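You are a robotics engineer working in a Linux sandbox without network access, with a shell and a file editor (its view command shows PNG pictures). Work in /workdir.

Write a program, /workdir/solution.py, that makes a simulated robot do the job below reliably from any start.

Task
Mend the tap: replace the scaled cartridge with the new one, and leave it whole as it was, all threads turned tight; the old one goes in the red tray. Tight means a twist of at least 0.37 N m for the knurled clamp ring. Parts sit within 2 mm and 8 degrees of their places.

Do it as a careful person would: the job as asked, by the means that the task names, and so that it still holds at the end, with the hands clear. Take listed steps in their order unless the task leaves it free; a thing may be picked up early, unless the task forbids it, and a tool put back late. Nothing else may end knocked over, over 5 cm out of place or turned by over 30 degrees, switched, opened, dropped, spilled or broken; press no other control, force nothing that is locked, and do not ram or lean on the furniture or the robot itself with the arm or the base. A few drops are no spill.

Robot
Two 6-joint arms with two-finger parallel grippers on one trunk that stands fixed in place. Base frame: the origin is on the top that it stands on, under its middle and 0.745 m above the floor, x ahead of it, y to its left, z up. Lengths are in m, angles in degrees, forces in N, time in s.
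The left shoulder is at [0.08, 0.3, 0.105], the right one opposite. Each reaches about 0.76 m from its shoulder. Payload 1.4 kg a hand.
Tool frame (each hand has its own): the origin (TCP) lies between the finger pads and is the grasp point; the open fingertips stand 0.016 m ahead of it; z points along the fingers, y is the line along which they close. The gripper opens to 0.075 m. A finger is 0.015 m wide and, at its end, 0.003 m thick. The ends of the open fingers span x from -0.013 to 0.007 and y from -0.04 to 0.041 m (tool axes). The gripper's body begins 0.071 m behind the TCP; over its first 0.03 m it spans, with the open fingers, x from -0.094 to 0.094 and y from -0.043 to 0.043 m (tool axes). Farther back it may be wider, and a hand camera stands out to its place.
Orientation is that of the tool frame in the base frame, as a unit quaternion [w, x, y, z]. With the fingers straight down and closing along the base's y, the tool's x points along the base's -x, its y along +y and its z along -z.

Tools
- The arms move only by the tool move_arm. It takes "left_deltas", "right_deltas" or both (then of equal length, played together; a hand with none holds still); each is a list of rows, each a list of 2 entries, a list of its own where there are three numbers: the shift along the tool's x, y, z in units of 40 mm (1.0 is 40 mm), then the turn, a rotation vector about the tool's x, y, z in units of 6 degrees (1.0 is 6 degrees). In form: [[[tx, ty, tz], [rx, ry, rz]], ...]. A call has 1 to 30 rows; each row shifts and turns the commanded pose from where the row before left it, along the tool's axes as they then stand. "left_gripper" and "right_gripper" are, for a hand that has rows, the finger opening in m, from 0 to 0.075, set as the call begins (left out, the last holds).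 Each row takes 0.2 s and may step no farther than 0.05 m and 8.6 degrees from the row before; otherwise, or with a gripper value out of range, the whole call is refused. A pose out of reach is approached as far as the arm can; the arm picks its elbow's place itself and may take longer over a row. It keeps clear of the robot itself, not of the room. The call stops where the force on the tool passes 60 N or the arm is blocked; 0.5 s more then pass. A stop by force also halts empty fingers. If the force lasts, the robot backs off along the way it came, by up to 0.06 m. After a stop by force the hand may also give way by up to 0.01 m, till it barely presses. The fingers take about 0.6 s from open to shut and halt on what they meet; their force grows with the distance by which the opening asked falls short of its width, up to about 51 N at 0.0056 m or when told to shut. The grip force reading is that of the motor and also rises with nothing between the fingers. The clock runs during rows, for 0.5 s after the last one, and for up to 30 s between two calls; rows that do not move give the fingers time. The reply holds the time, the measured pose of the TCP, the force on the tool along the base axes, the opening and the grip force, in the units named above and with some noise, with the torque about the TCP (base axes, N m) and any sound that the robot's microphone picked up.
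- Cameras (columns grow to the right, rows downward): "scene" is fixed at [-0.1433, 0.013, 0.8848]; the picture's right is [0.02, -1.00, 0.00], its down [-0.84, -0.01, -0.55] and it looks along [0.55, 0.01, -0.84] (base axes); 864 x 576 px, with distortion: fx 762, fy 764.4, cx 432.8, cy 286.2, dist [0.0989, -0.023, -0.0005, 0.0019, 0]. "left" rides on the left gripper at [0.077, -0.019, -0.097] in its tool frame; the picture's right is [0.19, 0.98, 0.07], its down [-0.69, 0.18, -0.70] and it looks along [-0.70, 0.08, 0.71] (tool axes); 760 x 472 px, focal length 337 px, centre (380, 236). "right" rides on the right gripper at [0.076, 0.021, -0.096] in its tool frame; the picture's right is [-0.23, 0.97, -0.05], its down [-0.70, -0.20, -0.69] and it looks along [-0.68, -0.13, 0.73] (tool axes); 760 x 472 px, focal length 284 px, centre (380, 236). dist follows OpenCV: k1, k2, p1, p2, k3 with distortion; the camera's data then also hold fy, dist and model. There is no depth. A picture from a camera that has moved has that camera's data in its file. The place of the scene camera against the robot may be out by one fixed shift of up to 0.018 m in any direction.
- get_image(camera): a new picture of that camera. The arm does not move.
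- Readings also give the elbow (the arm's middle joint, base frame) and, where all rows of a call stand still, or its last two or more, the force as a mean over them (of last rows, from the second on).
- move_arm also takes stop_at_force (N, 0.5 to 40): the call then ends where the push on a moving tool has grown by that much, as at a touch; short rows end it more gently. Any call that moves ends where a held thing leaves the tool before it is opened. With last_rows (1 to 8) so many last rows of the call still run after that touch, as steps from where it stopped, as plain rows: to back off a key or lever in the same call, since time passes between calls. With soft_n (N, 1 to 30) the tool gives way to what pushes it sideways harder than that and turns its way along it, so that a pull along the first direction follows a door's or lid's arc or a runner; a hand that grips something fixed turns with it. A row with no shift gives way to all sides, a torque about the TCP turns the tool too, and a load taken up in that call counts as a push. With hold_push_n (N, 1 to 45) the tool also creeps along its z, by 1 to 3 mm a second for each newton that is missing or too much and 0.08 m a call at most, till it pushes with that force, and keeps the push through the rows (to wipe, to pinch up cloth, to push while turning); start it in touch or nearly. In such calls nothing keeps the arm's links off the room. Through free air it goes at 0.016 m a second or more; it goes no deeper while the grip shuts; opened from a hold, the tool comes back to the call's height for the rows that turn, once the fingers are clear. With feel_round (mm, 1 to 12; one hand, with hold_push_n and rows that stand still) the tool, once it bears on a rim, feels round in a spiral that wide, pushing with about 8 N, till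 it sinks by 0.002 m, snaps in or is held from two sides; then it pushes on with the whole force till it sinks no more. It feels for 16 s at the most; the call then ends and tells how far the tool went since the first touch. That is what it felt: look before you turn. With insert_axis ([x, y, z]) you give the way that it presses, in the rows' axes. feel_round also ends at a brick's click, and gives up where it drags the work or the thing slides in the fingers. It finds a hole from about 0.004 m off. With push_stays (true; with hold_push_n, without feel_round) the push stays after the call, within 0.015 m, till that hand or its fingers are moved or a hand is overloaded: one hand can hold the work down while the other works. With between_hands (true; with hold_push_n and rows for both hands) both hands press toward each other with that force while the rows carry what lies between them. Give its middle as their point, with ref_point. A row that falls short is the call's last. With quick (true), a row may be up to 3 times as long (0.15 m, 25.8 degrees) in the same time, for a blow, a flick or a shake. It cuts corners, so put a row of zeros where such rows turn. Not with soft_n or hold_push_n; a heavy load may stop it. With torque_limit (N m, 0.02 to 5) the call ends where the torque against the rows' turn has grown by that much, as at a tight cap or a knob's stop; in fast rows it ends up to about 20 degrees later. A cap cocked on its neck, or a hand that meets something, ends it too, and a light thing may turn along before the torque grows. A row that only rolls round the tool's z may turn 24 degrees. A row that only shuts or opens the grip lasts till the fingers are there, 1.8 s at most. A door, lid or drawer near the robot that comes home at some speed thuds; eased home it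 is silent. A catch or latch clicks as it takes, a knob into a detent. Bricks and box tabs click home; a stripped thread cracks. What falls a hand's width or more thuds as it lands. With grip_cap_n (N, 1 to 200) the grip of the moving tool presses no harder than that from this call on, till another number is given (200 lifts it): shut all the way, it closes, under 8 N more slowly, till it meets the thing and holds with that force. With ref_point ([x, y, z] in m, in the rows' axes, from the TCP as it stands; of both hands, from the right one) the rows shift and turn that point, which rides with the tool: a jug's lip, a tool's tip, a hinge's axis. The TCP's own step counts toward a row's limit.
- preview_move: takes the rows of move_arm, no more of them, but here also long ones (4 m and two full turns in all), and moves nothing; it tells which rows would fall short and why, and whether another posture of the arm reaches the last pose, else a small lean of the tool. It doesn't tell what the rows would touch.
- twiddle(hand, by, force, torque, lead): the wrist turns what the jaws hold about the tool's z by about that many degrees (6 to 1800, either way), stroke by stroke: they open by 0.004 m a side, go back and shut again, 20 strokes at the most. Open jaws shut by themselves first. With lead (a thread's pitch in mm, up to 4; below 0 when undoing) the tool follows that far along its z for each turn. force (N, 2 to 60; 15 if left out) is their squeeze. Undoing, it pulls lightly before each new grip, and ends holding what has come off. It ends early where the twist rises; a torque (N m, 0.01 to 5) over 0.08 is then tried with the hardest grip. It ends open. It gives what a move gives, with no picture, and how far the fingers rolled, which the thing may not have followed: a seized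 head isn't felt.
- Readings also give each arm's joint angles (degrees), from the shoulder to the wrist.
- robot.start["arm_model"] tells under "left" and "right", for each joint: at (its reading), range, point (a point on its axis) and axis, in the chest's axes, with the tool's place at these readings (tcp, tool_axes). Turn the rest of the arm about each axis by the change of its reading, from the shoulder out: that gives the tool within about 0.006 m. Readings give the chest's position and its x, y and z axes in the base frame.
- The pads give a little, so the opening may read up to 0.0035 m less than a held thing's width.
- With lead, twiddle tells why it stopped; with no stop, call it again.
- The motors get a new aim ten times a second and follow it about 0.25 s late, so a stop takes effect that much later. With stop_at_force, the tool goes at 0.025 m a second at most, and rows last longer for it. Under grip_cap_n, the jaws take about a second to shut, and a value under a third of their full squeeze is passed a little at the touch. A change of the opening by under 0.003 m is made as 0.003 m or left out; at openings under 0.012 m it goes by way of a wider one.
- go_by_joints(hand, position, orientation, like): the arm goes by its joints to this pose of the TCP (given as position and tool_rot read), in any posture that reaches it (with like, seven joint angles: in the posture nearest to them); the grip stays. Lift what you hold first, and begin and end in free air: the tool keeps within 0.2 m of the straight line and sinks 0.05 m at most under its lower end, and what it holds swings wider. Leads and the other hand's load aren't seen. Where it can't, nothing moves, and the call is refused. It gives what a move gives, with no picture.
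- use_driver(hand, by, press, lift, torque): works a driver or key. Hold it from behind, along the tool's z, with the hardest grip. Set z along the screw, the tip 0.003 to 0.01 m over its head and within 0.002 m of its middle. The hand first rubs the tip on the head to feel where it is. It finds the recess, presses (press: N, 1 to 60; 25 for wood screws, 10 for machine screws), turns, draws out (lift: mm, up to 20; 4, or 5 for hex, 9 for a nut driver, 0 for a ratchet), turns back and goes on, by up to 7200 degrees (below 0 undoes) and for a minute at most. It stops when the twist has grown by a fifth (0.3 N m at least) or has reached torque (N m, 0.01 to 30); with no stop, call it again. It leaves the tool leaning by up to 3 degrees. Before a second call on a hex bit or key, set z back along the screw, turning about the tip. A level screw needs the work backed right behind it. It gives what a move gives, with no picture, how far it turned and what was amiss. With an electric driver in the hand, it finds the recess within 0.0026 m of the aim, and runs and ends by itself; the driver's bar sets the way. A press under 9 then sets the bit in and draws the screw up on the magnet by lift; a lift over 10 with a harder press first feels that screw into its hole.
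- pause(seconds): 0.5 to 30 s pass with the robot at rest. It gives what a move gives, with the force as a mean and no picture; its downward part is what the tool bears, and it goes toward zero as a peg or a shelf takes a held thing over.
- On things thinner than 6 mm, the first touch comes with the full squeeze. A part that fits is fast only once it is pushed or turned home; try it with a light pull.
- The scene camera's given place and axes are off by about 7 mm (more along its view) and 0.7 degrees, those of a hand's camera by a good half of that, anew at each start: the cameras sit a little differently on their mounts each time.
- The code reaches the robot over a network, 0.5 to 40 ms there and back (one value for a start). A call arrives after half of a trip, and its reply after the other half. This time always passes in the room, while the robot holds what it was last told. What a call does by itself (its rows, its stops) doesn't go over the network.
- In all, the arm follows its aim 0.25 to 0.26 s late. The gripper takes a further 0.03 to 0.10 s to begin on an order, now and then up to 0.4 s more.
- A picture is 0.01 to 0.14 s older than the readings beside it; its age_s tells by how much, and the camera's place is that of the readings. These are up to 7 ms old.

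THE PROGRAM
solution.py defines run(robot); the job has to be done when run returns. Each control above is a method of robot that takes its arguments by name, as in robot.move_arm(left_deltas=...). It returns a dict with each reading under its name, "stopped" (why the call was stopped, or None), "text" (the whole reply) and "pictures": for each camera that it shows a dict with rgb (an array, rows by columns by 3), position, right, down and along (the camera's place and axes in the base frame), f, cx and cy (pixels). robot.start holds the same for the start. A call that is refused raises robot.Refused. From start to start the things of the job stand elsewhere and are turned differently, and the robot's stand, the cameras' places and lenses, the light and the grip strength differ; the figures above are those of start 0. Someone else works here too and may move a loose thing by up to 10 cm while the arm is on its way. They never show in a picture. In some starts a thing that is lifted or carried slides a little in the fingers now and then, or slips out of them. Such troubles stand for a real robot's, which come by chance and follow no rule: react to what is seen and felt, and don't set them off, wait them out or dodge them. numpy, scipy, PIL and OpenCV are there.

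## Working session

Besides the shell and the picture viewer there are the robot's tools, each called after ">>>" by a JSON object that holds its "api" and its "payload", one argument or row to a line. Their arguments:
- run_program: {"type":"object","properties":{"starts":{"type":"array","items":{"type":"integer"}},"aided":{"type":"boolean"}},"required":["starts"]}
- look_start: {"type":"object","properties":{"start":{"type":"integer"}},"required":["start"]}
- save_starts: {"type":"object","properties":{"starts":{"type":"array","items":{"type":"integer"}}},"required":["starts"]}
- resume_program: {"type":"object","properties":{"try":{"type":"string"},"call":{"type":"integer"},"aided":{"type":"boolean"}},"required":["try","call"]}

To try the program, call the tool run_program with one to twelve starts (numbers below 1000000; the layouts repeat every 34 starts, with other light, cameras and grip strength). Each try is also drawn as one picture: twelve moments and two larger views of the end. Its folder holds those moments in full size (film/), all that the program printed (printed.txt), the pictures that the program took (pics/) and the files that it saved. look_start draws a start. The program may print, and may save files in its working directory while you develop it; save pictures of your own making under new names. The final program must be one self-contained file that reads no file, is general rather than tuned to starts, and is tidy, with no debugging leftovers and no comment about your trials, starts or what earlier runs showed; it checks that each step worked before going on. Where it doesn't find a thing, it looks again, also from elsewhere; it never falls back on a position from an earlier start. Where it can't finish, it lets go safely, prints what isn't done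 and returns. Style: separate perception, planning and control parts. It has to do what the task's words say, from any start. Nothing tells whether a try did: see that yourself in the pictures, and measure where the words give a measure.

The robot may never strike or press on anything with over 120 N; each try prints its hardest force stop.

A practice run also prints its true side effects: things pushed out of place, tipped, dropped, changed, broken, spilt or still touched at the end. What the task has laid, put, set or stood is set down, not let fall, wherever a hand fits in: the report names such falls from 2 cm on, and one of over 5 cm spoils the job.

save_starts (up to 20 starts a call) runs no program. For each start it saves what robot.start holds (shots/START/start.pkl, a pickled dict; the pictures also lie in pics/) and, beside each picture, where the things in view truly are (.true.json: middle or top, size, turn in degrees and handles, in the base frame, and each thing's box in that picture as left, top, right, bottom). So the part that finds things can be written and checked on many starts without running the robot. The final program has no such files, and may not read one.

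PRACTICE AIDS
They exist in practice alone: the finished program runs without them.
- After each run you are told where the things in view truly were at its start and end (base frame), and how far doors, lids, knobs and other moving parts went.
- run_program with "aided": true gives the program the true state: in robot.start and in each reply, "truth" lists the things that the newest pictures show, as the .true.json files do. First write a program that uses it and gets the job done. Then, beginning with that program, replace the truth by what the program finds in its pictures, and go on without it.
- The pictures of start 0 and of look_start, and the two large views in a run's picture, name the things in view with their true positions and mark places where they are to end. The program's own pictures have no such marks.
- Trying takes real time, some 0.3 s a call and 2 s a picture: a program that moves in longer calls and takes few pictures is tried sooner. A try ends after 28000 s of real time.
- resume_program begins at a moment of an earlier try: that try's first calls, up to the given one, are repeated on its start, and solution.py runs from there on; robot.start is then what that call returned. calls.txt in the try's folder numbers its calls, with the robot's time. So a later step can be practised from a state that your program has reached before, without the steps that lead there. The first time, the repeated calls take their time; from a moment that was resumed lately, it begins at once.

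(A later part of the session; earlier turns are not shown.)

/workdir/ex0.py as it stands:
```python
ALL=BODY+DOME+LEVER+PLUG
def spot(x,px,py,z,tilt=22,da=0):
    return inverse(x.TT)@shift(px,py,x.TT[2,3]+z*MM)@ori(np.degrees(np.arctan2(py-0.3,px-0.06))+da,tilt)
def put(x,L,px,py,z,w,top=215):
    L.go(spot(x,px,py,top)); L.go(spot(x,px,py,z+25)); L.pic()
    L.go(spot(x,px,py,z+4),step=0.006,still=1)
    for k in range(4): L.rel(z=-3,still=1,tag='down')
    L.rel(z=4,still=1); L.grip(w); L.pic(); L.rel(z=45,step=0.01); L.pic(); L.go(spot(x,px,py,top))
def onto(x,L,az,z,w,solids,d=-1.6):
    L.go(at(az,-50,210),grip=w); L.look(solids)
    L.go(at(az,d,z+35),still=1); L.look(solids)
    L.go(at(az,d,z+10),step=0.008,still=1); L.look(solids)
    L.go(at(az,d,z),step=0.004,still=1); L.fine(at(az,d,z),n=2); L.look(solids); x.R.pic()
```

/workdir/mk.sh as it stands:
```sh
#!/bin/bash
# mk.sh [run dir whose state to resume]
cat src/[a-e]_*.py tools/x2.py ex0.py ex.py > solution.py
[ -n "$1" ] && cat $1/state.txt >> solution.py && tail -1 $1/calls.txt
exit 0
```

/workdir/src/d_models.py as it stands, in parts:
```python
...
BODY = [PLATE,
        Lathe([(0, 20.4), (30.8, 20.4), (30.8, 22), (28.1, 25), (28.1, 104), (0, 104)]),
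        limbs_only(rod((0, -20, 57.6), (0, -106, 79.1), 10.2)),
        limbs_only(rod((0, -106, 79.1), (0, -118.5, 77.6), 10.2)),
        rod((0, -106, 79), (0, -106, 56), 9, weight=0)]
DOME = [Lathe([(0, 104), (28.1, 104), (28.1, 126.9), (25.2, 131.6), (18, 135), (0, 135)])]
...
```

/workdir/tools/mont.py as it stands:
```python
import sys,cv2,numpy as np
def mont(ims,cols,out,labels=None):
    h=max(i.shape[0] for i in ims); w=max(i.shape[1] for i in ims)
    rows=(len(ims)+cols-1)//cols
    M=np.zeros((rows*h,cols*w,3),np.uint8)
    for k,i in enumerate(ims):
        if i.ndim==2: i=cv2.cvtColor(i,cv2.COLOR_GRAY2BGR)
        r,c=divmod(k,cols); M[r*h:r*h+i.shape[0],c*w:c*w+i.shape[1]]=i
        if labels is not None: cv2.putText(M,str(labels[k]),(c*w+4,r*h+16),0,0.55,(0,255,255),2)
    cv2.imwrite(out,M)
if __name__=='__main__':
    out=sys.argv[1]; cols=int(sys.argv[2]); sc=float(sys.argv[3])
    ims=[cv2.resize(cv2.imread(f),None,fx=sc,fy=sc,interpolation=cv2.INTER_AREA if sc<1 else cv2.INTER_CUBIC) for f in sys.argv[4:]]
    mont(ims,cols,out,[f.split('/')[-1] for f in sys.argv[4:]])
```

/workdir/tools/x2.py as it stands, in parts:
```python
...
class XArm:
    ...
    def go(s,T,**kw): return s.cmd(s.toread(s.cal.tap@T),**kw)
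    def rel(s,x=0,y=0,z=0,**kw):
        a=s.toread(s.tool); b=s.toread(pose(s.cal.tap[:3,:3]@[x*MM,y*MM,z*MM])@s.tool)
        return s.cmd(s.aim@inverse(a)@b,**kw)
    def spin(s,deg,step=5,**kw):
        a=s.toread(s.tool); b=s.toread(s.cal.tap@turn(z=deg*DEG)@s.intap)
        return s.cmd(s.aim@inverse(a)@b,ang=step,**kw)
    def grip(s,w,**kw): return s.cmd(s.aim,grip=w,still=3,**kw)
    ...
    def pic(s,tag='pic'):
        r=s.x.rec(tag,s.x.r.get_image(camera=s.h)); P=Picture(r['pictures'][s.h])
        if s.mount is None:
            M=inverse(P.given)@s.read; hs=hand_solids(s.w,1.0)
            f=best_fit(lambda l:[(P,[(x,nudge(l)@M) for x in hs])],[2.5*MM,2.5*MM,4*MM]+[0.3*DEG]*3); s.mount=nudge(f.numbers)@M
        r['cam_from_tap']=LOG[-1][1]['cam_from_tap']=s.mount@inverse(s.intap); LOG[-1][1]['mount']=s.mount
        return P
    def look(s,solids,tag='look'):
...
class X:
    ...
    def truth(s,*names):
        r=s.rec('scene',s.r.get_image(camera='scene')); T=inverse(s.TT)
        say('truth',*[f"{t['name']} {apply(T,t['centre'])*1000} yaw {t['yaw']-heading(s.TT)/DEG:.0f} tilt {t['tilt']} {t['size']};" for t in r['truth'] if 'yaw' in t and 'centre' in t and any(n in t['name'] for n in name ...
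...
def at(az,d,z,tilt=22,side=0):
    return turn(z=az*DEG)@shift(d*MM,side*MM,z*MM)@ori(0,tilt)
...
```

```bash
cd /workdir && cat tools/dev.py tools/last.py tools/calset.py tools/zoom.py; cat runs/007_start0/say.txt | cut -c1-230 | tail -32; tail -3 runs/007_start0/calls.txt
```

```text
import sys,pickle,glob,json,os,time
sys.path.insert(0,'/workdir/tools')
for _f in sorted(glob.glob('/workdir/src/[a-y]_*.py')): exec(compile(open(_f).read(),_f,'exec'))
from mont import mont
np.set_printoptions(precision=2,suppress=True,linewidth=170)
def overlay(pic,solids,sc=3,pad=25,roi=None,flip=True,size=None):
    o=Outline(pic,solids)
    if roi is None:
        px=o.pixels if len(o.pixels) else np.array([[0,0],[pic.width,pic.height]])
        x0,y0=np.maximum(px.min(0)-pad,0).astype(int); x1,y1=np.minimum(px.max(0)+pad,[pic.width,pic.height]).astype(int)
    else: x0,y0,x1,y1=roi
    if size: sc=size/max(x1-x0,y1-y0)
    im=cv2.resize(pic.rgb[y0:y1,x0:x1,::-1].astype(np.uint8),None,fx=sc,fy=sc,interpolation=cv2.INTER_CUBIC)
    for p,r in zip(o.pixels,o.rim):
        q=((p-[x0,y0]+0.5)*sc-0.5)*16
        cv2.circle(im,(int(q[0]),int(q[1])),14,(0,255,0) if r else (255,0,255),-1,cv2.LINE_AA,4)
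    return np.ascontiguousarray(im[::-1,::-1]) if flip else im
def q2T(p,q): return pose(p,Rotation.from_quat([q[1],q[2],q[3],q[0]]).as_matrix())
def loadlog(run):
    """list of dicts: cam, pic, reading(last)"""
    L=pickle.load(open(sorted(glob.glob(f'/workdir/runs/{run}/log.pkl')+glob.glob(f'/workdir/runs/{run}_*/log.pkl'))[0],'rb')); out=[]; last=None
    for tag,r in L:
        if 'left_position' in r: last=r
        for c,p in r.get('pictures',{}).items():
            out.append(dict(tag=tag,cam=c,pic=Picture(p),read=last,truth=r.get('truth'),
                tool=q2T(last[c+'_position'],last[c+'_tool_rot']) if c!='scene' else None))
    return out,L
def mm(T):
    s=as_six(T); return np.r_[s[:3]*1000,s[3:]/DEG]
def bundle(items,g0,gs,rounds=((10,6),(6,3),(3,2),(2,),(2,)),verbose=True,minsup=0.0):
    """items: list of (scene(g,l), local spread). g0 dict name->value, gs dict/number sigma (same units)."""
    names=list(g0); g=np.array([g0[n] for n in names],float); gi=g.copy()
    sg=np.array([gs.get(n,gs.get('*')) if isinstance(gs,dict) else gs for n in names],float)
    loc=[None]*len(items); D=lambda v:dict(zip(names,v))
    for reaches in rounds:
        H=np.diag(1/sg**2); b=-(g-gi)/sg**2; sups=[]
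        for i,(sc,sp) in enumerate(items):
            f=Fit(lambda l:sc(D(g),l),sp,reaches,loc[i]); loc[i]=f.numbers; sups.append(f.support)
            if f.support<minsup: continue
            outs=[Outline(p,s) for p,s in sc(D(g),f.numbers)]; J=[]
            n=len(f.numbers)
            for k in range(n+len(g)):
                d=np.zeros(n+len(g)); d[k]=1e-5 if k<n else 0.01
                v=sc(D(g+d[n:]),f.numbers+d[:n])
                J.append(np.concatenate([o.offsets(x[1]) for o,x in zip(outs,v)])/d[k])
            J=np.array(J).T; J[np.abs(J)>1e5]=0
            r=reaches[-1]
            for o in outs: o.search(r)
            found,score,w=(np.concatenate([getattr(o,a) for o in outs]) for a in ('found','score','weight'))
            s=max(0.45*r,0.6); m=score*np.exp(-0.5*(found/s)**2); sh=m/(m.sum(1,keepdims=True)+0.2); t=w/(5*(0.7*s)**2)
            A=J.T@(J*(t*sh.sum(1))[:,None]); c=J.T@(t*(sh*found).sum(1))
            A[:n,:n]+=f.prior; c[:n]-=f.prior@f.numbers
            K=np.linalg.solve(A[:n,:n],A[:n,n:]).T
            H+=A[n:,n:]-K@A[:n,n:]; b+=c[n:]-K@c[:n]
        g=g+np.linalg.solve(H,b); sd=np.sqrt(np.diag(np.linalg.inv(H)))
    if verbose: print(' '.join(f'{n}={v:.2f}({s:.2f})' for n,v,s in zip(names,g,sd))); print('support',np.array(sups))
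    return D(g),loc
import sys; exec(open('/workdir/tools/dev.py').read())
run=sys.argv[1]; n=[int(a) for a in sys.argv[2].split(',')]; half=float(sys.argv[3]) if len(sys.argv)>3 else 0.045; cols=int(sys.argv[4]) if len(sys.argv)>4 else 4
L=pickle.load(open(glob.glob(f'/workdir/runs/{run}*/log.pkl')[0],'rb')); V=[];last=None
for t,r in L:
    if 'left_position' in r: last=r
    if 'cam_from_tap' in r: V.append((r,last))
ims=[]
for i in n:
    r,last=V[i]; c,p=list(r['pictures'].items())[0]; P=Picture(p)
    LT=[x for x,_ in V[:(i%len(V))+1] if 'left' in x['pictures']][-1]
    tcp=apply(inverse(LT['cam_from_tap'])@LT['mount'],[0,0,0])-[0,0,0.02]
    X=apply(r['cam_from_tap'],tcp); px=P.project(X); h=half*P.focal[0]/X[2]
    up=P.project(apply(r['cam_from_tap'],tcp+[0,0,0.01]))-px
    M=cv2.getRotationMatrix2D(tuple(px),np.degrees(np.arctan2(up[0],-up[1])),220/h); M[:,2]+=[220-px[0],220-px[1]]
    ims.append(cv2.warpAffine((255*(P.rgb[...,::-1]/255)**0.85).astype(np.uint8),M,(440,440),flags=cv2.INTER_CUBIC))
mont(ims,cols,'/workdir/view/a.png',n); print(len(V))
def mount_of(O,h):
    V=[o for o in O if o['cam']==h and o['read'][h+'_gripper_width']>0.03][:4]
    M=inverse(V[0]['pic'].given)@V[0]['tool']
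    H=[hand_solids(o['read'][h+'_gripper_width'],1.0) for o in V]
    f=best_fit(lambda l:[(o['pic'],[(s,nudge(l)@M) for s in hs]) for o,hs in zip(V,H)],[2.5*MM,2.5*MM,4*MM]+[0.3*DEG]*3)
    return inverse(nudge(f.numbers)@M)   # camera in tool
def truth_tap(L):
    T={t['name']:t for t in L[0][1]['truth']}
    b=T['spare basin mixer']; p=T['lever plug']['centre']
    return pose((p[0],p[1],b['foot_top_z'][0]),rotation((0,0,b['yaw']*DEG)))
import sys,cv2,numpy as np
sys.path.insert(0,'/workdir/tools')
from mont import mont
def crop(f,x0,y0,x1,y1,sc,flip=True):
    im=cv2.imread(f) if isinstance(f,str) else f
    im=cv2.resize(im[y0:y1,x0:x1],None,fx=sc,fy=sc,interpolation=cv2.INTER_CUBIC)
    return np.ascontiguousarray(im[::-1,::-1]) if flip else im
#50 down l t 43.6 p [ -67.7 -134.6   27. ] err [ 1.8 -1.1  5.7] rot [-0.2 -0.5  0.1] F [-1.7, -0.7, 6.4] T [0.1, 0.12, 0.03] w 0.0162 51.0
#51 down l t 44.6 p [ -67.8 -134.1   26.9] err [ 2.2 -1.3  8.7] rot [-0.4 -0.7  0. ] F [-0.5, 0.2, 4.5] T [0.05, 0.05, 0.02] w 0.0162 51.6
#52 down l t 45.5 p [ -67.9 -133.9   26.8] err [ 2.5 -1.3 11.6] rot [-0.5 -0.8  0. ] F [-1.8, 0.5, 8.7] T [0.14, 0.19, 0.02] w 0.0162 51.0
#53  l t 46.5 p [ -67.5 -133.6   27.1] err [ 2.4 -1.8  7.9] rot [-0.5 -0.8 -0.1] F [-0.5, 0.9, 6.5] T [0.09, 0.12, 0.02] w 0.0162 51.5
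#54  l t 48.0 p [ -67.3 -135.    24.1] err [ 1.3 -1.1  4.8] rot [-0.1 -0.2 -0.1] F [0.5, -0.6, 2.1] T [0.03, 0.05, 0.0] w 0.0402 0.1
#56  l t 49.6 p [ -68.  -136.7   62.6] err [ 0.3  0.5 -1.9] rot [ 0.3  0.3 -0. ] F [0.1, 0.5, -1.2] T [-0.04, -0.07, 0.02] w 0.0402 0.1
#58  l t 51.0 p [ -67.9 -137.8  213.5] err [-0.9  0.9 -1.9] rot [-0.   0.2 -0.3] F [-1.4, 2.4, -3.5] T [-0.06, -0.07, -0.06] w 0.0402 0.0
truth lever plug [ -70.4 -126.2    8. ] yaw 13 tilt 0 [0.018, 0.018, 0.017];
#60  l t 52.2 p [  0.8 -51.3 209.7] err [-1.2  0.7 -0.6] rot [ 0.1 -0.1 -0.1] F [-2.1, 2.5, -3.3] T [0.05, 0.02, -0.07] w 0.0601 0.0
#61 look left sup 0.55 n 522 change [-0.   1.   1.3  0.1  0.1 -0.1] p [ -0.2 -50.8 208.5]
#62  l t 53.6 p [  0.4  -4.2 194.6] err [-1.9  1.5  0.4] rot [ 0.2 -0.   0. ] F [-1.2, 1.6, -1.5] T [0.02, -0.01, 0.02] w 0.0601 0.0
#63 look left sup 0.56 n 295 change [-0.5 -1.2 -1.1  0.   0.  -0. ] p [  1.6  -4.2 195.8]
#64  l t 55.4 p [  0.3  -0.8 167.4] err [ 0.3 -1.  -0.3] rot [0.1 0.2 0.1] F [0.2, -0.2, 1.0] T [0.05, 0.01, 0.03] w 0.0601 0.0
#65 look left sup 0.55 n 333 change [-0.5  0.4 -0.1 -0.   0.1 -0. ] p [ -0.1  -0.3 167.7]
#66  l t 57.0 p [  0.2  -1.3 157.8] err [ 0.5 -0.6 -0.3] rot [0.3 0.4 0.2] F [0.4, -1.6, 1.2] T [0.01, 0.03, 0.01] w 0.0601 0.0
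#67 fine l t 58.0 p [ -0.1  -2.1 158.2] err [-0.  -0.1 -0.7] rot [0.4 0.3 0.3] F [0.4, -0.9, 1.5] T [0.02, 0.0, 0.01] w 0.0601 0.1
#68 fine l t 58.9 p [  0.1  -0.9 158.1] err [ 0.5 -0.8 -0.5] rot [0.4 0.1 0.2] F [1.2, -1.4, 0.7] T [-0.01, -0.02, 0.03] w 0.0601 0.0
#69 look left sup 0.58 n 342 change [-0.3  0.2  0.3 -0.   0.1  0. ] p [ -0.1  -0.5 158. ]
#71  l t 60.8 p [ -0.1  -0.5 157.9] err [ 0.5 -0.8 -0.6] rot [0.3 0.1 0.3] F [-0.9, -1.8, 0.8] T [0.16, -0.08, 0.07] w 0.037 51.0
#74 pull l t 61.8 p [ -0.2  -0.5 158.1] err [ 0.7 -0.8 -4.5] rot [0.2 0.1 0.1] F [-0.3, -0.4, -2.9] T [0.09, -0.08, 0.08] w 0.037 50.6
#75 pull l t 62.8 p [ -0.3  -0.5 158.1] err [ 0.8 -0.7 -8.5] rot [0.5 0.4 0.3] F [-0.4, -0.2, -7.2] T [0.04, -0.21, 0.04] w 0.037 51.4
#76 pull l t 63.7 p [  0.   -0.5 158.3] err [  0.8  -1.2 -12.4] rot [1.  1.1 0.1] F [-1.0, 0.1, -5.9] T [-0.28, -0.08, 0.04] w 0.037 51.1
#77 pull l t 64.7 p [ -0.2  -0.5 158.5] err [  1.1  -1.2 -16.3] rot [1.4 1.5 0.1] F [0.9, -0.2, -10.1] T [-0.34, -0.08, 0.05] w 0.037 50.9
#78 pull l t 65.6 p [ -0.2  -0.6 158.7] err [  1.3  -1.4 -20.1] rot [1.6 1.8 0.1] F [0.7, -0.5, -12.0] T [-0.23, -0.09, -0.01] w 0.037 50.9
#79 pull l t 66.6 p [ -0.2  -0.6 159.3] err [  1.5  -1.6 -23.7] rot [2.1 2.3 0.1] F [0.4, 0.0, -14.1] T [-0.42, -0.03, 0.01] w 0.037 50.8
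#80 pull l t 67.5 p [ -0.2  -1.  159.5] err [  1.5  -1.6 -27.6] rot [2.5 2.8 0.1] F [0.8, 0.0, -12.8] T [-0.37, -0.11, 0.02] w 0.037 50.6
#81 pull l t 68.5 p [  0.   -1.9 179.9] err [  0.6  -1.1 -10.7] rot [0.9 1.3 0. ] F [0.0, 1.3, -3.5] T [-0.06, -0.05, 0.0] w 0.037 50.7 heard: pop
#82 pull l t 69.4 p [ -0.4  -2.6 188.2] err [ 0.2 -0.2 -6.4] rot [0.6 1.1 0.1] F [-0.5, -0.6, -1.7] T [-0.03, -0.05, 0.02] w 0.037 51.3
#83 pull l t 70.4 p [ -0.2  -3.4 192.9] err [-0.5 -0.  -5.6] rot [0.6 0.9 0.1] F [-0.2, 0.5, -1.1] T [-0.06, -0.03, -0.04] w 0.037 51.2
#84 pull l t 71.3 p [ -0.5  -3.4 198.2] err [-0.2  0.2 -4.2] rot [0.4 0.7 0.1] F [-0.4, 1.3, -1.9] T [-0.02, -0.04, 0.0] w 0.037 51.0
#85 pull l t 72.3 p [ -0.7  -3.7 204.5] err [-0.4  0.6 -1.8] rot [0.1 0.7 0.1] F [-0.9, 0.9, -3.1] T [-0.06, 0.0, 0.01] w 0.037 50.6
truth spare basin mixer [ -0.1 -33.   60. ] yaw 0 tilt 0 [0.13, 0.174, 0.12]; mixer lever [  0.  -36.6 201. ] yaw 0 tilt 4 [0.038, 0.105, 0.034]; lever plug [ -70.4 -126.2    8. ] yaw 13 tilt 0 [0.018, 0.018, 0.017]; scaled cartri
86 72.3 s get_image
87 72.4 s get_image
88 72.4 s get_image
```

View /workdir/start0/pics/000_scene.png

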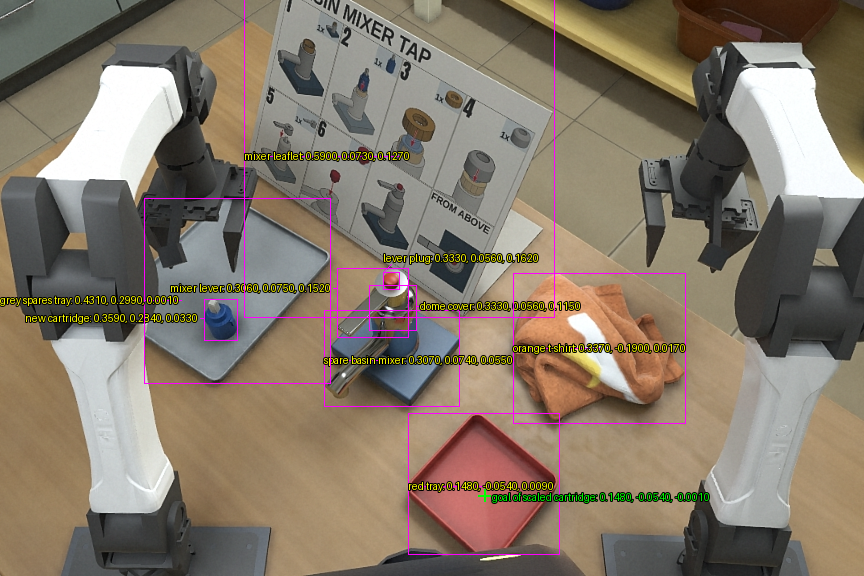

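```bash
cd /workdir && cat > ex.py <<'E'
def steps(x,L,R):
    az=x.az(L)
    L.rel(z=15); put(x,L,0.25,0.42,158-140.3,0.06); x.truth('lever')
    L.go(at(az,-50,210),grip=0.075); L.look(BODY+DOME)
    L.go(at(az,-20,185),still=1); L.look(BODY+DOME)
    onto(x,L,az,128,0.075,BODY+DOME); L.grip(0.0); L.pic(); R.pic()
    for k in range(3): L.rel(z=4,still=1,tag='pull')
    L.pic(); R.pic(); x.truth('dome','basin','clamp')
E
./mk.sh runs/007_start0
```

```text
88 72.4 s get_image
```

>>> {"api": "resume_program", "payload": {
  "try": "007_start0",
  "call": 88,
  "aided": true
}}

```text
start 0: the program ran to its end; ended at 105 s after 40 calls; force stops 0; side effects: mt dome is still touched; picture: runs/008_start0/film.png
truly, at the start (base frame, m): spare basin mixer middle [0.307, 0.074, 0.055], turned -125.0 degrees; new cartridge middle [0.359, 0.284, 0.033], turned -17.0 degrees; dome cover middle [0.333, 0.056, 0.115], turned -125.0 degrees; mixer lever middle [0.306, 0.075, 0.152], turned -125.0 degrees; lever plug middle [0.333, 0.056, 0.162], turned -125.0 degrees; red tray top [0.148, -0.054, -0.001], turned -131.0 degrees; grey spares tray middle [0.431, 0.299, 0.001], turned -123.0 degrees; orange t-shirt middle [0.337, -0.19, 0.017], its own corners (two of the hem, then the upper outer ends) [[0.39, -0.205, -0.002], [0.33, -0.192, -0.004], [0.352, -0.121, -0.004], [0.296, -0.306, -0.004]], the middle of its top edge [0.279, -0.187, -0.003], 22% lying open; mixer leaflet middle [0.59, 0.073, 0.127], turned -128.0 degrees; red tray middle [0.148, -0.054, 0.009], turned -131.0 degrees
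truly, at the end (base frame, m): spare basin mixer middle [0.306, 0.075, 0.055], turned -125.0 degrees; new cartridge middle [0.359, 0.284, 0.033], turned -17.0 degrees; knurled clamp ring middle [0.332, 0.056, 0.114], turned -177.0 degrees; dome cover middle [0.332, 0.057, 0.125], turned -125.0 degrees; mixer lever middle [0.232, 0.39, 0.012], turned -57.0 degrees; lever plug middle [0.27, 0.186, 0.003], turned -112.0 degrees; scaled cartridge middle [0.331, 0.057, 0.115], turned -125.0 degrees; red tray top [0.148, -0.054, -0.001], turned -131.0 degrees; red tray middle [0.148, -0.054, 0.009], turned -131.0 degrees; orange t-shirt middle [0.337, -0.19, 0.017], its own corners (two of the hem, then the upper outer ends) [[0.39, -0.205, -0.002], [0.33, -0.192, -0.004], [0.352, -0.121, -0.004], [0.296, -0.306, -0.004]], the middle of its top edge [0.279, -0.187, -0.003], 22% lying open; mixer leaflet middle [0.59, 0.073, 0.127], turned -128.0 degrees; grey spares tray middle [0.431, 0.299, 0.001], turned -123.0 degrees
```

```bash
cd /workdir && cat runs/008_start0/say.txt | cut -c1-330; python3 tools/last.py 008 0,1,2,3,5,8,9,10,11,12,13 0.06 4
```

```text
#89  l t 73.2 p [ -1.   -3.7 218.8] err [ 0.1  0.8 -2.5] rot [0.1 0.7 0.1] F [-1.1, 1.6, -4.9] T [-0.07, -0.06, -0.01] w 0.037 51.2
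#90  l t 75.9 p [-246.1 -276.8  212.1] err [-2.2 -3.3 -3.1] rot [-0.4  0.7 -0.1] F [1.9, 1.2, 1.7] T [-0.03, 0.05, -0.07] w 0.037 50.3
#91  l t 77.5 p [-248.2 -276.7   44.2] err [-1.6 -1.9  1.3] rot [-0.2  0.4  0.1] F [1.4, 2.1, 0.0] T [-0.04, 0.03, 0.0] w 0.037 50.6
#93  l t 79.1 p [-247.9 -277.1   22.9] err [-1.9 -2.2  0.3] rot [-0.3  0.4 -0.1] F [-0.2, 1.3, 0.3] T [0.01, 0.0, 0.0] w 0.037 50.6
#94 down l t 80.0 p [-247.9 -277.1   22.8] err [-2.  -2.3  3.1] rot [-0.3  0.4 -0.1] F [-1.3, -0.1, 3.1] T [-0.07, 0.07, 0.01] w 0.037 50.6
#95 down l t 81.0 p [-247.9 -277.4   22.6] err [-2.4 -2.1  5.9] rot [-0.3  0.4 -0.1] F [-2.2, -1.4, 6.1] T [-0.12, 0.25, 0.02] w 0.037 51.0
#96 down l t 82.0 p [-248.5 -277.1   21.6] err [-1.8 -1.8  8. ] rot [-0.1  0.1 -0.2] F [-2.0, -1.3, 8.9] T [-0.06, 0.28, 0.02] w 0.037 50.7
#97 down l t 82.9 p [-248.7 -277.3   21.2] err [-1.9 -1.6 10.5] rot [-0.2  0.2 -0.1] F [-3.9, -2.9, 10.3] T [-0.02, 0.38, 0.03] w 0.037 50.8
#98  l t 83.8 p [-248.9 -277.    21.4] err [-1.5 -1.5  6.8] rot [-0.2  0.2 -0.1] F [-2.8, -1.2, 7.9] T [-0.04, 0.24, 0.05] w 0.037 50.6
#99  l t 85.4 p [-250.3 -276.9   20.7] err [-0.6 -0.4  6.2] rot [-0.1  0.1 -0. ] F [-0.9, -0.3, 3.1] T [-0.01, 0.06, 0.01] w 0.06 0.0
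#101  l t 87.0 p [-249.3 -277.    58.1] err [-1.  -1.1 -1.5] rot [-0.1  0.3  0.1] F [-0.2, 0.3, -3.1] T [0.04, -0.05, 0.04] w 0.06 0.2
#103  l t 88.4 p [-249.7 -275.9  213.8] err [-0.  -1.3 -1.5] rot [ 0.  -0.1  0.3] F [-1.4, -1.1, -4.2] T [0.01, -0.07, 0.02] w 0.06 0.0
truth mixer lever [-215.7 -274.3   17. ] yaw 68 tilt 0 [0.038, 0.105, 0.034]; lever plug [ -70.4 -126.2    8. ] yaw 13 tilt 0 [0.018, 0.018, 0.017];
#105  l t 91.2 p [ -6.5 -50.2 210.2] err [-0.1  0.7 -0. ] rot [0.3 0.1 0.9] F [-1.1, 2.1, -2.6] T [0.03, 0.01, 0.05] w 0.075 0.1
#106 look left sup 0.61 n 368 change [-0.9  1.1  1.1 -0.   0.1  0.1] p [ -7.4 -48.9 209.5]
#107  l t 92.5 p [ -2.7 -21.2 186.8] err [-0.4  1.1  0.9] rot [0.3 0.3 0.6] F [-0.9, 0.4, 0.1] T [0.04, 0.01, 0.05] w 0.075 0.0
#108 look left sup 0.61 n 304 change [-0.3  0.3 -0.4 -0.1  0.   0.2] p [ -3.  -21.  187.3]
#109  l t 93.5 p [ -5.5 -46.8 209.9] err [ 2.2 -1.8 -0.2] rot [0.5 0.1 0.4] F [-0.7, 0.4, -2.1] T [-0.07, -0.05, 0.03] w 0.075 0.0
#110 look left sup 0.60 n 362 change [-0.2 -0.2  1.1  0.   0.1  0.1] p [ -5.3 -46.3 208.9]
#111  l t 94.9 p [ -0.3  -1.5 166.4] err [ 0.2 -0.1  2.7] rot [ 0.3 -0.   0.1] F [-1.4, 0.5, 0.7] T [0.06, 0.04, 0.04] w 0.075 0.1
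#112 look left sup 0.58 n 272 change [-0.6 -0.4 -0.9  0.  -0.1  0.2] p [  0.1  -1.4 167.5]
#113  l t 96.8 p [  0.2  -1.2 136.9] err [ 0.3 -1.1 -0.9] rot [0.3 0.1 0.1] F [0.5, -1.0, 1.5] T [0.03, -0.01, 0.01] w 0.075 0.1
#114 look left sup 0.55 n 334 change [-0.7 -0.2 -0.1  0.1 -0.1  0.2] p [  0.5  -0.6 137.2]
#115  l t 98.4 p [  1.1  -1.  129.8] err [-0.6 -1.6  1.9] rot [ 0.1  0.  -0.1] F [1.6, -1.0, 1.8] T [0.05, 0.04, 0.05] w 0.075 0.0
#116 fine l t 99.3 p [ -0.2  -1.7 127.2] err [-0.5 -1.2  0.5] rot [0.5 0.3 0.2] F [-2.8, 1.0, -1.0] T [-0.02, -0.04, -0.01] w 0.075 0.0
#117 fine l t 100.3 p [ -0.2  -1.2 125.9] err [-0.1 -1.6 -1.6] rot [0.4 0.3 0.3] F [1.2, -1.0, 0.6] T [0.02, 0.01, 0.03] w 0.075 0.1
#118 look left sup 0.55 n 372 change [-0.5  0.4  0.1  0.   0.1 -0.1] p [ -0.5  -0.7 126. ]
#120  l t 102.1 p [  0.1  -0.8 125.9] err [-0.6 -2.1 -1.7] rot [0.2 0.3 0.2] F [0.5, -1.3, 0.2] T [0.05, 0.01, 0.03] w 0.0554 51.0
#123 pull l t 103.2 p [  0.1  -0.8 128.6] err [-0.5 -2.1 -2.9] rot [0.2 0.3 0.1] F [-0.7, -0.3, -1.0] T [-0.06, 0.03, -0.01] w 0.0554 50.9 heard: pop
#124 pull l t 104.1 p [  0.1  -1.3 131.8] err [-0.8 -1.8 -3.6] rot [0.4 0.4 0.2] F [-0.6, 0.3, -1.4] T [-0.02, -0.01, 0.0] w 0.0554 50.6
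#125 pull l t 105.1 p [  0.2  -1.3 135.5] err [-0.7 -2.  -3.9] rot [0.4 0.4 0.1] F [-0.2, 0.3, -1.3] T [-0.02, -0.03, -0.06] w 0.0554 51.4
truth spare basin mixer [ -0.1 -33.   60. ] yaw 0 tilt 0 [0.13, 0.174, 0.12]; knurled clamp ring [  0.6  -0.8 119. ] yaw -52 tilt 0 [0.049, 0.049, 0.016]; dome cover [ -0.2  -1.4 130. ] yaw 0 tilt 0 [0.056, 0.056, 0.033];
14
```

View /workdir/view/a.png

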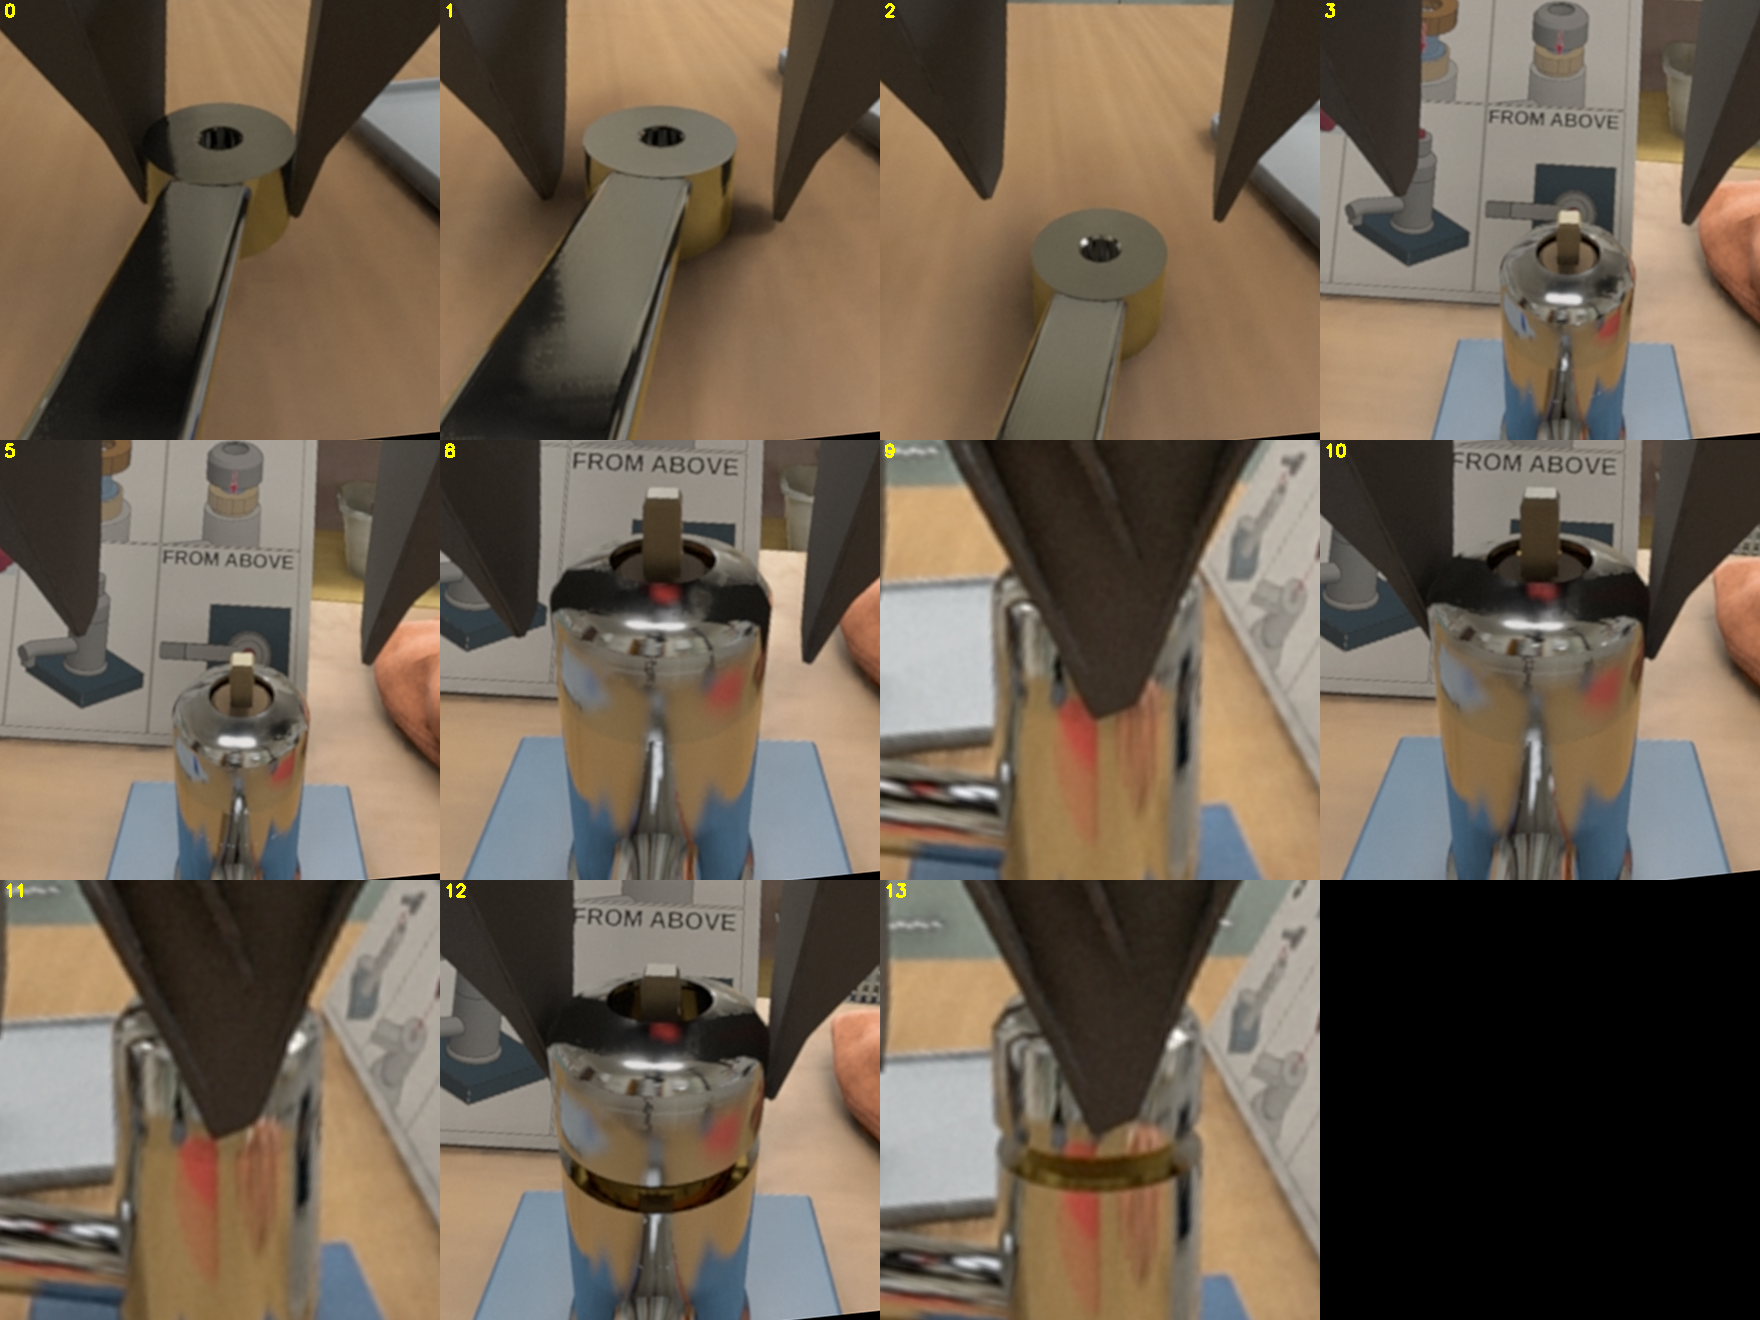

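```bash
cd /workdir
cat > ex.py <<'E'
def steps(x,L,R):
    az=x.az(L)
    L.rel(z=15,step=0.005,still=1); L.pic(); R.pic(); L.rel(z=25,step=0.008); L.pic(); R.pic(); L.rel(z=30); put(x,L,0.245,0.31,126-104,0.075); x.truth('dome')
    L.go(at(az,-50,210),grip=0.075); L.look(BODY); R.pic()
    L.go(at(az,10,200,tilt=15),still=1); L.look(BODY)
    L.go(at(az+45,0,180,tilt=15),still=1); L.look(BODY)
    L.go(at(az-45,0,180,tilt=15),still=1); L.look(BODY)
    onto(x,L,az+30,128,0.07,BODY); L.grip(0.0); L.pic(); R.pic()
    for k in range(8): 
        L.spin(5,still=1,tag='spin'); x.truth('basin','clamp')
    L.pic(); R.pic()
E
./mk.sh runs/008_start0
```

```text
128 105.2 s get_image
```

>>> {"api": "resume_program", "payload": {
  "try": "008_start0",
  "call": 128,
  "aided": true
}}

```text
start 0: the program ran to its end; ended at 153 s after 63 calls; force stops 0; side effects: mt knurled ring is still touched; picture: runs/009_start0/film.png
truly, at the start (base frame, m): spare basin mixer middle [0.307, 0.074, 0.055], turned -125.0 degrees; new cartridge middle [0.359, 0.284, 0.033], turned -17.0 degrees; dome cover middle [0.333, 0.056, 0.115], turned -125.0 degrees; mixer lever middle [0.306, 0.075, 0.152], turned -125.0 degrees; lever plug middle [0.333, 0.056, 0.162], turned -125.0 degrees; red tray top [0.148, -0.054, -0.001], turned -131.0 degrees; grey spares tray middle [0.431, 0.299, 0.001], turned -123.0 degrees; orange t-shirt middle [0.337, -0.19, 0.017], its own corners (two of the hem, then the upper outer ends) [[0.39, -0.205, -0.002], [0.33, -0.192, -0.004], [0.352, -0.121, -0.004], [0.296, -0.306, -0.004]], the middle of its top edge [0.279, -0.187, -0.003], 22% lying open; mixer leaflet middle [0.59, 0.073, 0.127], turned -128.0 degrees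; red tray middle [0.148, -0.054, 0.009], turned -131.0 degrees
truly, at the end (base frame, m): spare basin mixer middle [0.306, 0.075, 0.055], turned -125.0 degrees; new cartridge middle [0.359, 0.284, 0.033], turned -17.0 degrees; knurled clamp ring middle [0.333, 0.057, 0.114], turned -140.0 degrees; dome cover middle [0.249, 0.306, 0.011], turned -82.0 degrees; mixer lever middle [0.232, 0.39, 0.012], turned -57.0 degrees; lever plug middle [0.27, 0.186, 0.003], turned -112.0 degrees; scaled cartridge middle [0.331, 0.058, 0.115], turned -125.0 degrees; red tray top [0.148, -0.054, -0.001], turned -131.0 degrees; red tray middle [0.148, -0.054, 0.009], turned -131.0 degrees; orange t-shirt middle [0.337, -0.19, 0.017], its own corners (two of the hem, then the upper outer ends) [[0.39, -0.205, -0.002], [0.33, -0.192, -0.004], [0.352, -0.121, -0.004], [0.296, -0.306, -0.004]], the middle of its top edge [0.279, -0.187, -0.003], 22% lying open; mixer leaflet middle [0.59, 0.073, 0.127], turned -128.0 degrees; grey spares tray middle [0.431, 0.299, 0.001], turned -123.0 degrees
```

```bash
cd /workdir && cat runs/009_start0/say.txt | cut -c1-250; python3 tools/last.py 009 2,3,6,7,8,9,10,11,15,16,17,18 0.05 4
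```

```text
#129  l t 106.8 p [ -0.9  -1.3 152.5] err [ 0.2 -1.2 -1.6] rot [0.2 0.3 0.2] F [-3.5, 2.2, -3.5] T [-0.02, -0.03, 0.03] w 0.0554 51.0
#132  l t 108.3 p [ -0.3  -1.3 179.2] err [ 0.1 -1.9  0.4] rot [ 0.2  0.1 -0.1] F [-2.8, 1.3, -1.9] T [-0.05, -0.03, -0.05] w 0.0554 50.7
#135  l t 109.2 p [ -0.5  -2.  208.4] err [-0.  -1.6 -0.3] rot [ 0.1 -0.   0.1] F [-3.1, 3.7, -3.4] T [-0.06, -0.01, -0.02] w 0.0554 51.0
#136  l t 111.1 p [-157.2 -214.4  216.1] err [ 3.  -2.2  1.4] rot [0.4 0.1 0. ] F [-0.2, -0.5, 1.5] T [-0.01, 0.05, 0.1] w 0.0554 50.5
#137  l t 112.7 p [-156.5 -216.9   84.1] err [-0.5 -1.7 36.6] rot [ 0.3 -0.   0.3] F [0.1, -0.6, 0.2] T [-0.02, 0.01, 0.0] w 0.0554 51.2 left hand out of reach, approached as far as the arm can: row 5 (row 5: the arm would meet the robot's body; shor
#139  l t 113.5 p [-156.4 -217.4   82.4] err [-1.3 -1.6 55.4] rot [0.4 0.1 0.5] F [-0.2, -0.1, 0.0] T [0.0, 0.03, 0.04] w 0.0554 50.9 left hand out of reach, approached as far as the arm can: row 1 (row 1: the arm would meet the robot's body; short b
#140 down l t 114.2 p [-156.5 -217.4   82.4] err [-1.4 -1.5 58.4] rot [0.4 0.1 0.5] F [-0.7, -1.3, 0.4] T [0.05, 0.01, 0.0] w 0.0554 51.1 left hand out of reach, approached as far as the arm can: row 1 (row 1: the arm would meet the robot's body; sho
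#141 down l t 115.0 p [-156.5 -217.4   82.4] err [-1.4 -1.5 61.4] rot [0.4 0.1 0.5] F [-0.1, -0.6, 0.5] T [0.02, 0.01, 0.01] w 0.0554 51.1 left hand out of reach, approached as far as the arm can: row 1 (row 1: the arm would meet the robot's body; sh
#142 down l t 115.9 p [-156.5 -217.4   82.4] err [-1.4 -1.5 64.4] rot [0.4 0.1 0.5] F [0.1, -0.8, 0.1] T [0.03, 0.03, 0.04] w 0.0554 51.0
#143 down l t 116.8 p [-156.5 -217.4   82.4] err [-1.5 -1.5 67.4] rot [0.4 0.1 0.5] F [-0.1, 0.1, 0.0] T [0.01, -0.02, 0.01] w 0.0554 50.8
#144  l t 117.8 p [-155.8 -218.6   83.1] err [-2.7 -1.3 64. ] rot [0.3 0.5 0.4] F [-0.1, -1.8, -1.3] T [-0.01, 0.03, 0.0] w 0.0554 50.3
#145  l t 119.3 p [-155.6 -218.6   83.4] err [-2.8 -1.4 64.3] rot [-0.1  0.4  0.1] F [1.4, -1.3, -0.9] T [0.01, -0.03, -0.02] w 0.075 0.1
#147  l t 121.0 p [-156.1 -217.4  129.3] err [-1.3 -1.5 65.4] rot [0.  0.1 0.1] F [-0.9, -0.2, -1.5] T [-0.03, -0.04, -0.02] w 0.075 0.0
#149  l t 122.3 p [-157.8 -216.4  273.5] err [-0.5 -1.  59. ] rot [ 0.3 -0.1  0. ] F [-1.3, 1.3, -3.3] T [-0.01, -0.08, -0.06] w 0.075 0.0 left hand out of reach, approached as far as the arm can: row 4 (row 4: joint 4 at its end (1 is at the shoulde
truth dome cover [-156.6 -212.2   16. ] yaw 43 tilt 0 [0.056, 0.056, 0.033];
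#151  l t 124.5 p [ -6.1 -48.2 270.1] err [ 0.5 -0.2 60.8] rot [-0.  -0.2  0.6] F [-2.8, 3.7, -5.4] T [-0.02, -0.06, 0.05] w 0.075 0.0
#152 look left sup 0.52 n 127 change [-0.6  0.5 -0.2 -0.1 -0.1  0.2] p [ -6.5 -47.7 270.5]
#154  l t 125.7 p [ -1.6  -9.3 264.4] err [-15.3  14.6  65.5] rot [-4.  -4.8  0.4] F [-3.1, 3.8, -5.9] T [-0.12, -0.16, 0.04] w 0.075 0.1 left hand out of reach, approached as far as the arm can: row 2 (row 2: joint 4 at its end (1 is at the shoulder
#155 look left sup 0.55 n 56 change [ 4.  -2.2  2.9  0.3  1.3  0.1] p [  0.3 -12.2 260.2]
#156  l t 128.0 p [ -1.9 -23.2 244.2] err [-20.8  16.5  62.1] rot [-2.7 -2.9 -0.3] F [0.8, -0.8, 0.8] T [-0.01, 0.02, -0.04] w 0.075 0.0
#157 look left sup 0.44 n 138 change [ 7.2 -0.9 -6.8  0.8  0.6  0.7] p [  4.1 -29.9 248.5]
#158  l t 131.5 p [ -7.4 -23.9 240.3] err [-22.2  19.5  61.6] rot [-2.4 -3.1  0.3] F [-0.6, 0.8, -2.3] T [0.0, -0.03, 0.04] w 0.075 0.1
#159 look left sup 0.50 n 131 change [-1.1  2.6 -0.  -0.7  0.1  0.4] p [ -8.2 -21.3 240.8]
#160  l t 134.5 p [ 17.5 -73.8 268. ] err [-22.3  18.7  58.9] rot [-2.5 -3.   0. ] F [1.6, -1.8, 5.4] T [0.02, 0.08, -0.07] w 0.0701 0.0
#161 look left sup 0.64 n 183 change [-0.6  1.4  0.1  0.   0.2 -0.4] p [ 16.  -73.8 268.1]
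#162  l t 135.9 p [ -0.3 -27.9 226.3] err [-21.5  17.6  63.1] rot [-2.6 -3.4  0.2] F [0.7, -1.5, 1.9] T [0.05, 0.02, 0.0] w 0.0701 0.0
#163 look left sup 0.41 n 82 change [-0.5 -0.9  0.1  0.2 -0.1 -0. ] p [  0.3 -27.1 226.4]
#164  l t 137.6 p [ -0.6 -25.3 199. ] err [-19.2  16.1  61.2] rot [-2.3 -3.2  0.3] F [1.3, -1.5, 0.8] T [0.03, -0.01, 0.04] w 0.0701 0.0
#165 look left sup 0.61 n 163 change [-0.2  0.   0.6 -0.   0.1  0.1] p [ -0.8 -24.9 198.6]
#166  l t 139.2 p [ -0.5 -24.8 190. ] err [-19.2  15.7  61.2] rot [-2.1 -2.7  0.2] F [0.8, -0.4, 1.4] T [0.06, -0.01, 0.04] w 0.0701 0.1
#167 fine l t 140.3 p [  0.8  -8.8 150.7] err [-17.7  14.1  66.3] rot [-2.7 -3.5  0.2] F [-1.0, 0.9, 1.1] T [-0.01, 0.03, -0.03] w 0.0701 0.0
#168 fine l t 141.3 p [  0.4  -3.4 134.9] err [-16.3  13.3  66.7] rot [-2.6 -3.2  0.3] F [-0.8, 0.3, 0.3] T [0.02, -0.04, -0.03] w 0.0701 0.1
#169 look left sup 0.61 n 250 change [-1.6  0.2 -0.   0.  -0.1  0. ] p [ -0.3  -2.2 135.5]
#171  l t 143.1 p [  0.2  -1.9 134.5] err [-16.4  12.7  65.6] rot [-2.8 -3.2  0.3] F [-0.7, 1.0, 0.3] T [-0.46, -0.01, 0.01] w 0.0492 50.7
#174 spin l t 144.4 p [  0.3  -2.1 134.4] err [-16.3  12.9  65.6] rot [-2.7 -3.3 -1. ] F [-1.0, 0.5, -0.5] T [0.49, -0.03, -0.04] w 0.0492 50.5
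truth spare basin mixer [ -0.1 -33.   60. ] yaw 0 tilt 0 [0.13, 0.174, 0.12]; knurled clamp ring [ -0.8  -0.6 119. ] yaw -48 tilt 0 [0.049, 0.049, 0.016];
#176 spin l t 145.6 p [  0.5  -2.2 134.1] err [-16.3  12.9  65.4] rot [-2.7 -3.3 -1. ] F [-3.6, 5.0, 0.2] T [-0.08, -0.08, -0.11] w 0.0492 50.9
truth spare basin mixer [ -0.1 -33.   60. ] yaw 0 tilt 0 [0.13, 0.174, 0.12]; knurled clamp ring [ -0.8  -0.6 119. ] yaw -44 tilt 0 [0.049, 0.049, 0.016];
#178 spin l t 146.8 p [  0.9  -2.4 134. ] err [-16.5  12.9  65.3] rot [-2.6 -3.2 -1.3] F [-0.2, -1.0, -0.4] T [0.61, 0.08, -0.02] w 0.0492 51.2
truth spare basin mixer [ -0.1 -33.   60. ] yaw 0 tilt 0 [0.13, 0.174, 0.12]; knurled clamp ring [ -0.8  -0.6 119. ] yaw -39 tilt 0 [0.049, 0.049, 0.016];
#180 spin l t 148.0 p [  1.2  -2.5 133.9] err [-16.6  12.9  65.3] rot [-2.6 -3.4 -0.9] F [-0.6, -1.8, 1.3] T [0.55, 0.18, -0.08] w 0.0492 50.9
truth spare basin mixer [ -0.1 -33.   60. ] yaw 0 tilt 0 [0.13, 0.174, 0.12]; knurled clamp ring [ -0.8  -0.6 119. ] yaw -33 tilt 0 [0.049, 0.049, 0.016];
#182 spin l t 149.2 p [  1.2  -2.4 133.6] err [-16.2  13.   65. ] rot [-2.8 -3.2 -0.9] F [-1.7, 3.2, 0.4] T [-0.07, -0.08, -0.1] w 0.0492 51.1
truth spare basin mixer [ -0.1 -33.   60. ] yaw 0 tilt 0 [0.13, 0.174, 0.12]; knurled clamp ring [ -0.8  -0.6 119. ] yaw -28 tilt 0 [0.049, 0.049, 0.016];
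#184 spin l t 150.4 p [  2.3  -2.7 133.7] err [-16.9  12.5  65.1] rot [-2.7 -3.1 -0.7] F [0.2, -0.2, -0.6] T [0.27, 0.07, -0.05] w 0.0492 51.2
truth spare basin mixer [ -0.1 -33.   60. ] yaw 0 tilt 0 [0.13, 0.174, 0.12]; knurled clamp ring [ -0.8  -0.6 119. ] yaw -23 tilt 0 [0.049, 0.049, 0.016];
#186 spin l t 151.6 p [  3.   -2.8 133.5] err [-17.5  12.3  65. ] rot [-2.6 -3.3 -2. ] F [0.1, -0.4, 0.5] T [0.23, 0.02, -0.41] w 0.0492 51.1
truth spare basin mixer [ -0.1 -33.   60. ] yaw 0 tilt 0 [0.13, 0.174, 0.12]; knurled clamp ring [ -0.8  -0.6 119. ] yaw -19 tilt 0 [0.049, 0.049, 0.016];
#188 spin l t 152.8 p [  1.9  -2.9 133.1] err [-17.   13.5  64.6] rot [-2.3 -3.3 -3. ] F [-0.5, 2.4, 0.7] T [0.03, -0.17, -0.59] w 0.0492 50.5
truth spare basin mixer [ -0.1 -33.   60. ] yaw 0 tilt 0 [0.13, 0.174, 0.12]; knurled clamp ring [ -0.8  -0.6 119. ] yaw -15 tilt 0 [0.049, 0.049, 0.016];
21
```

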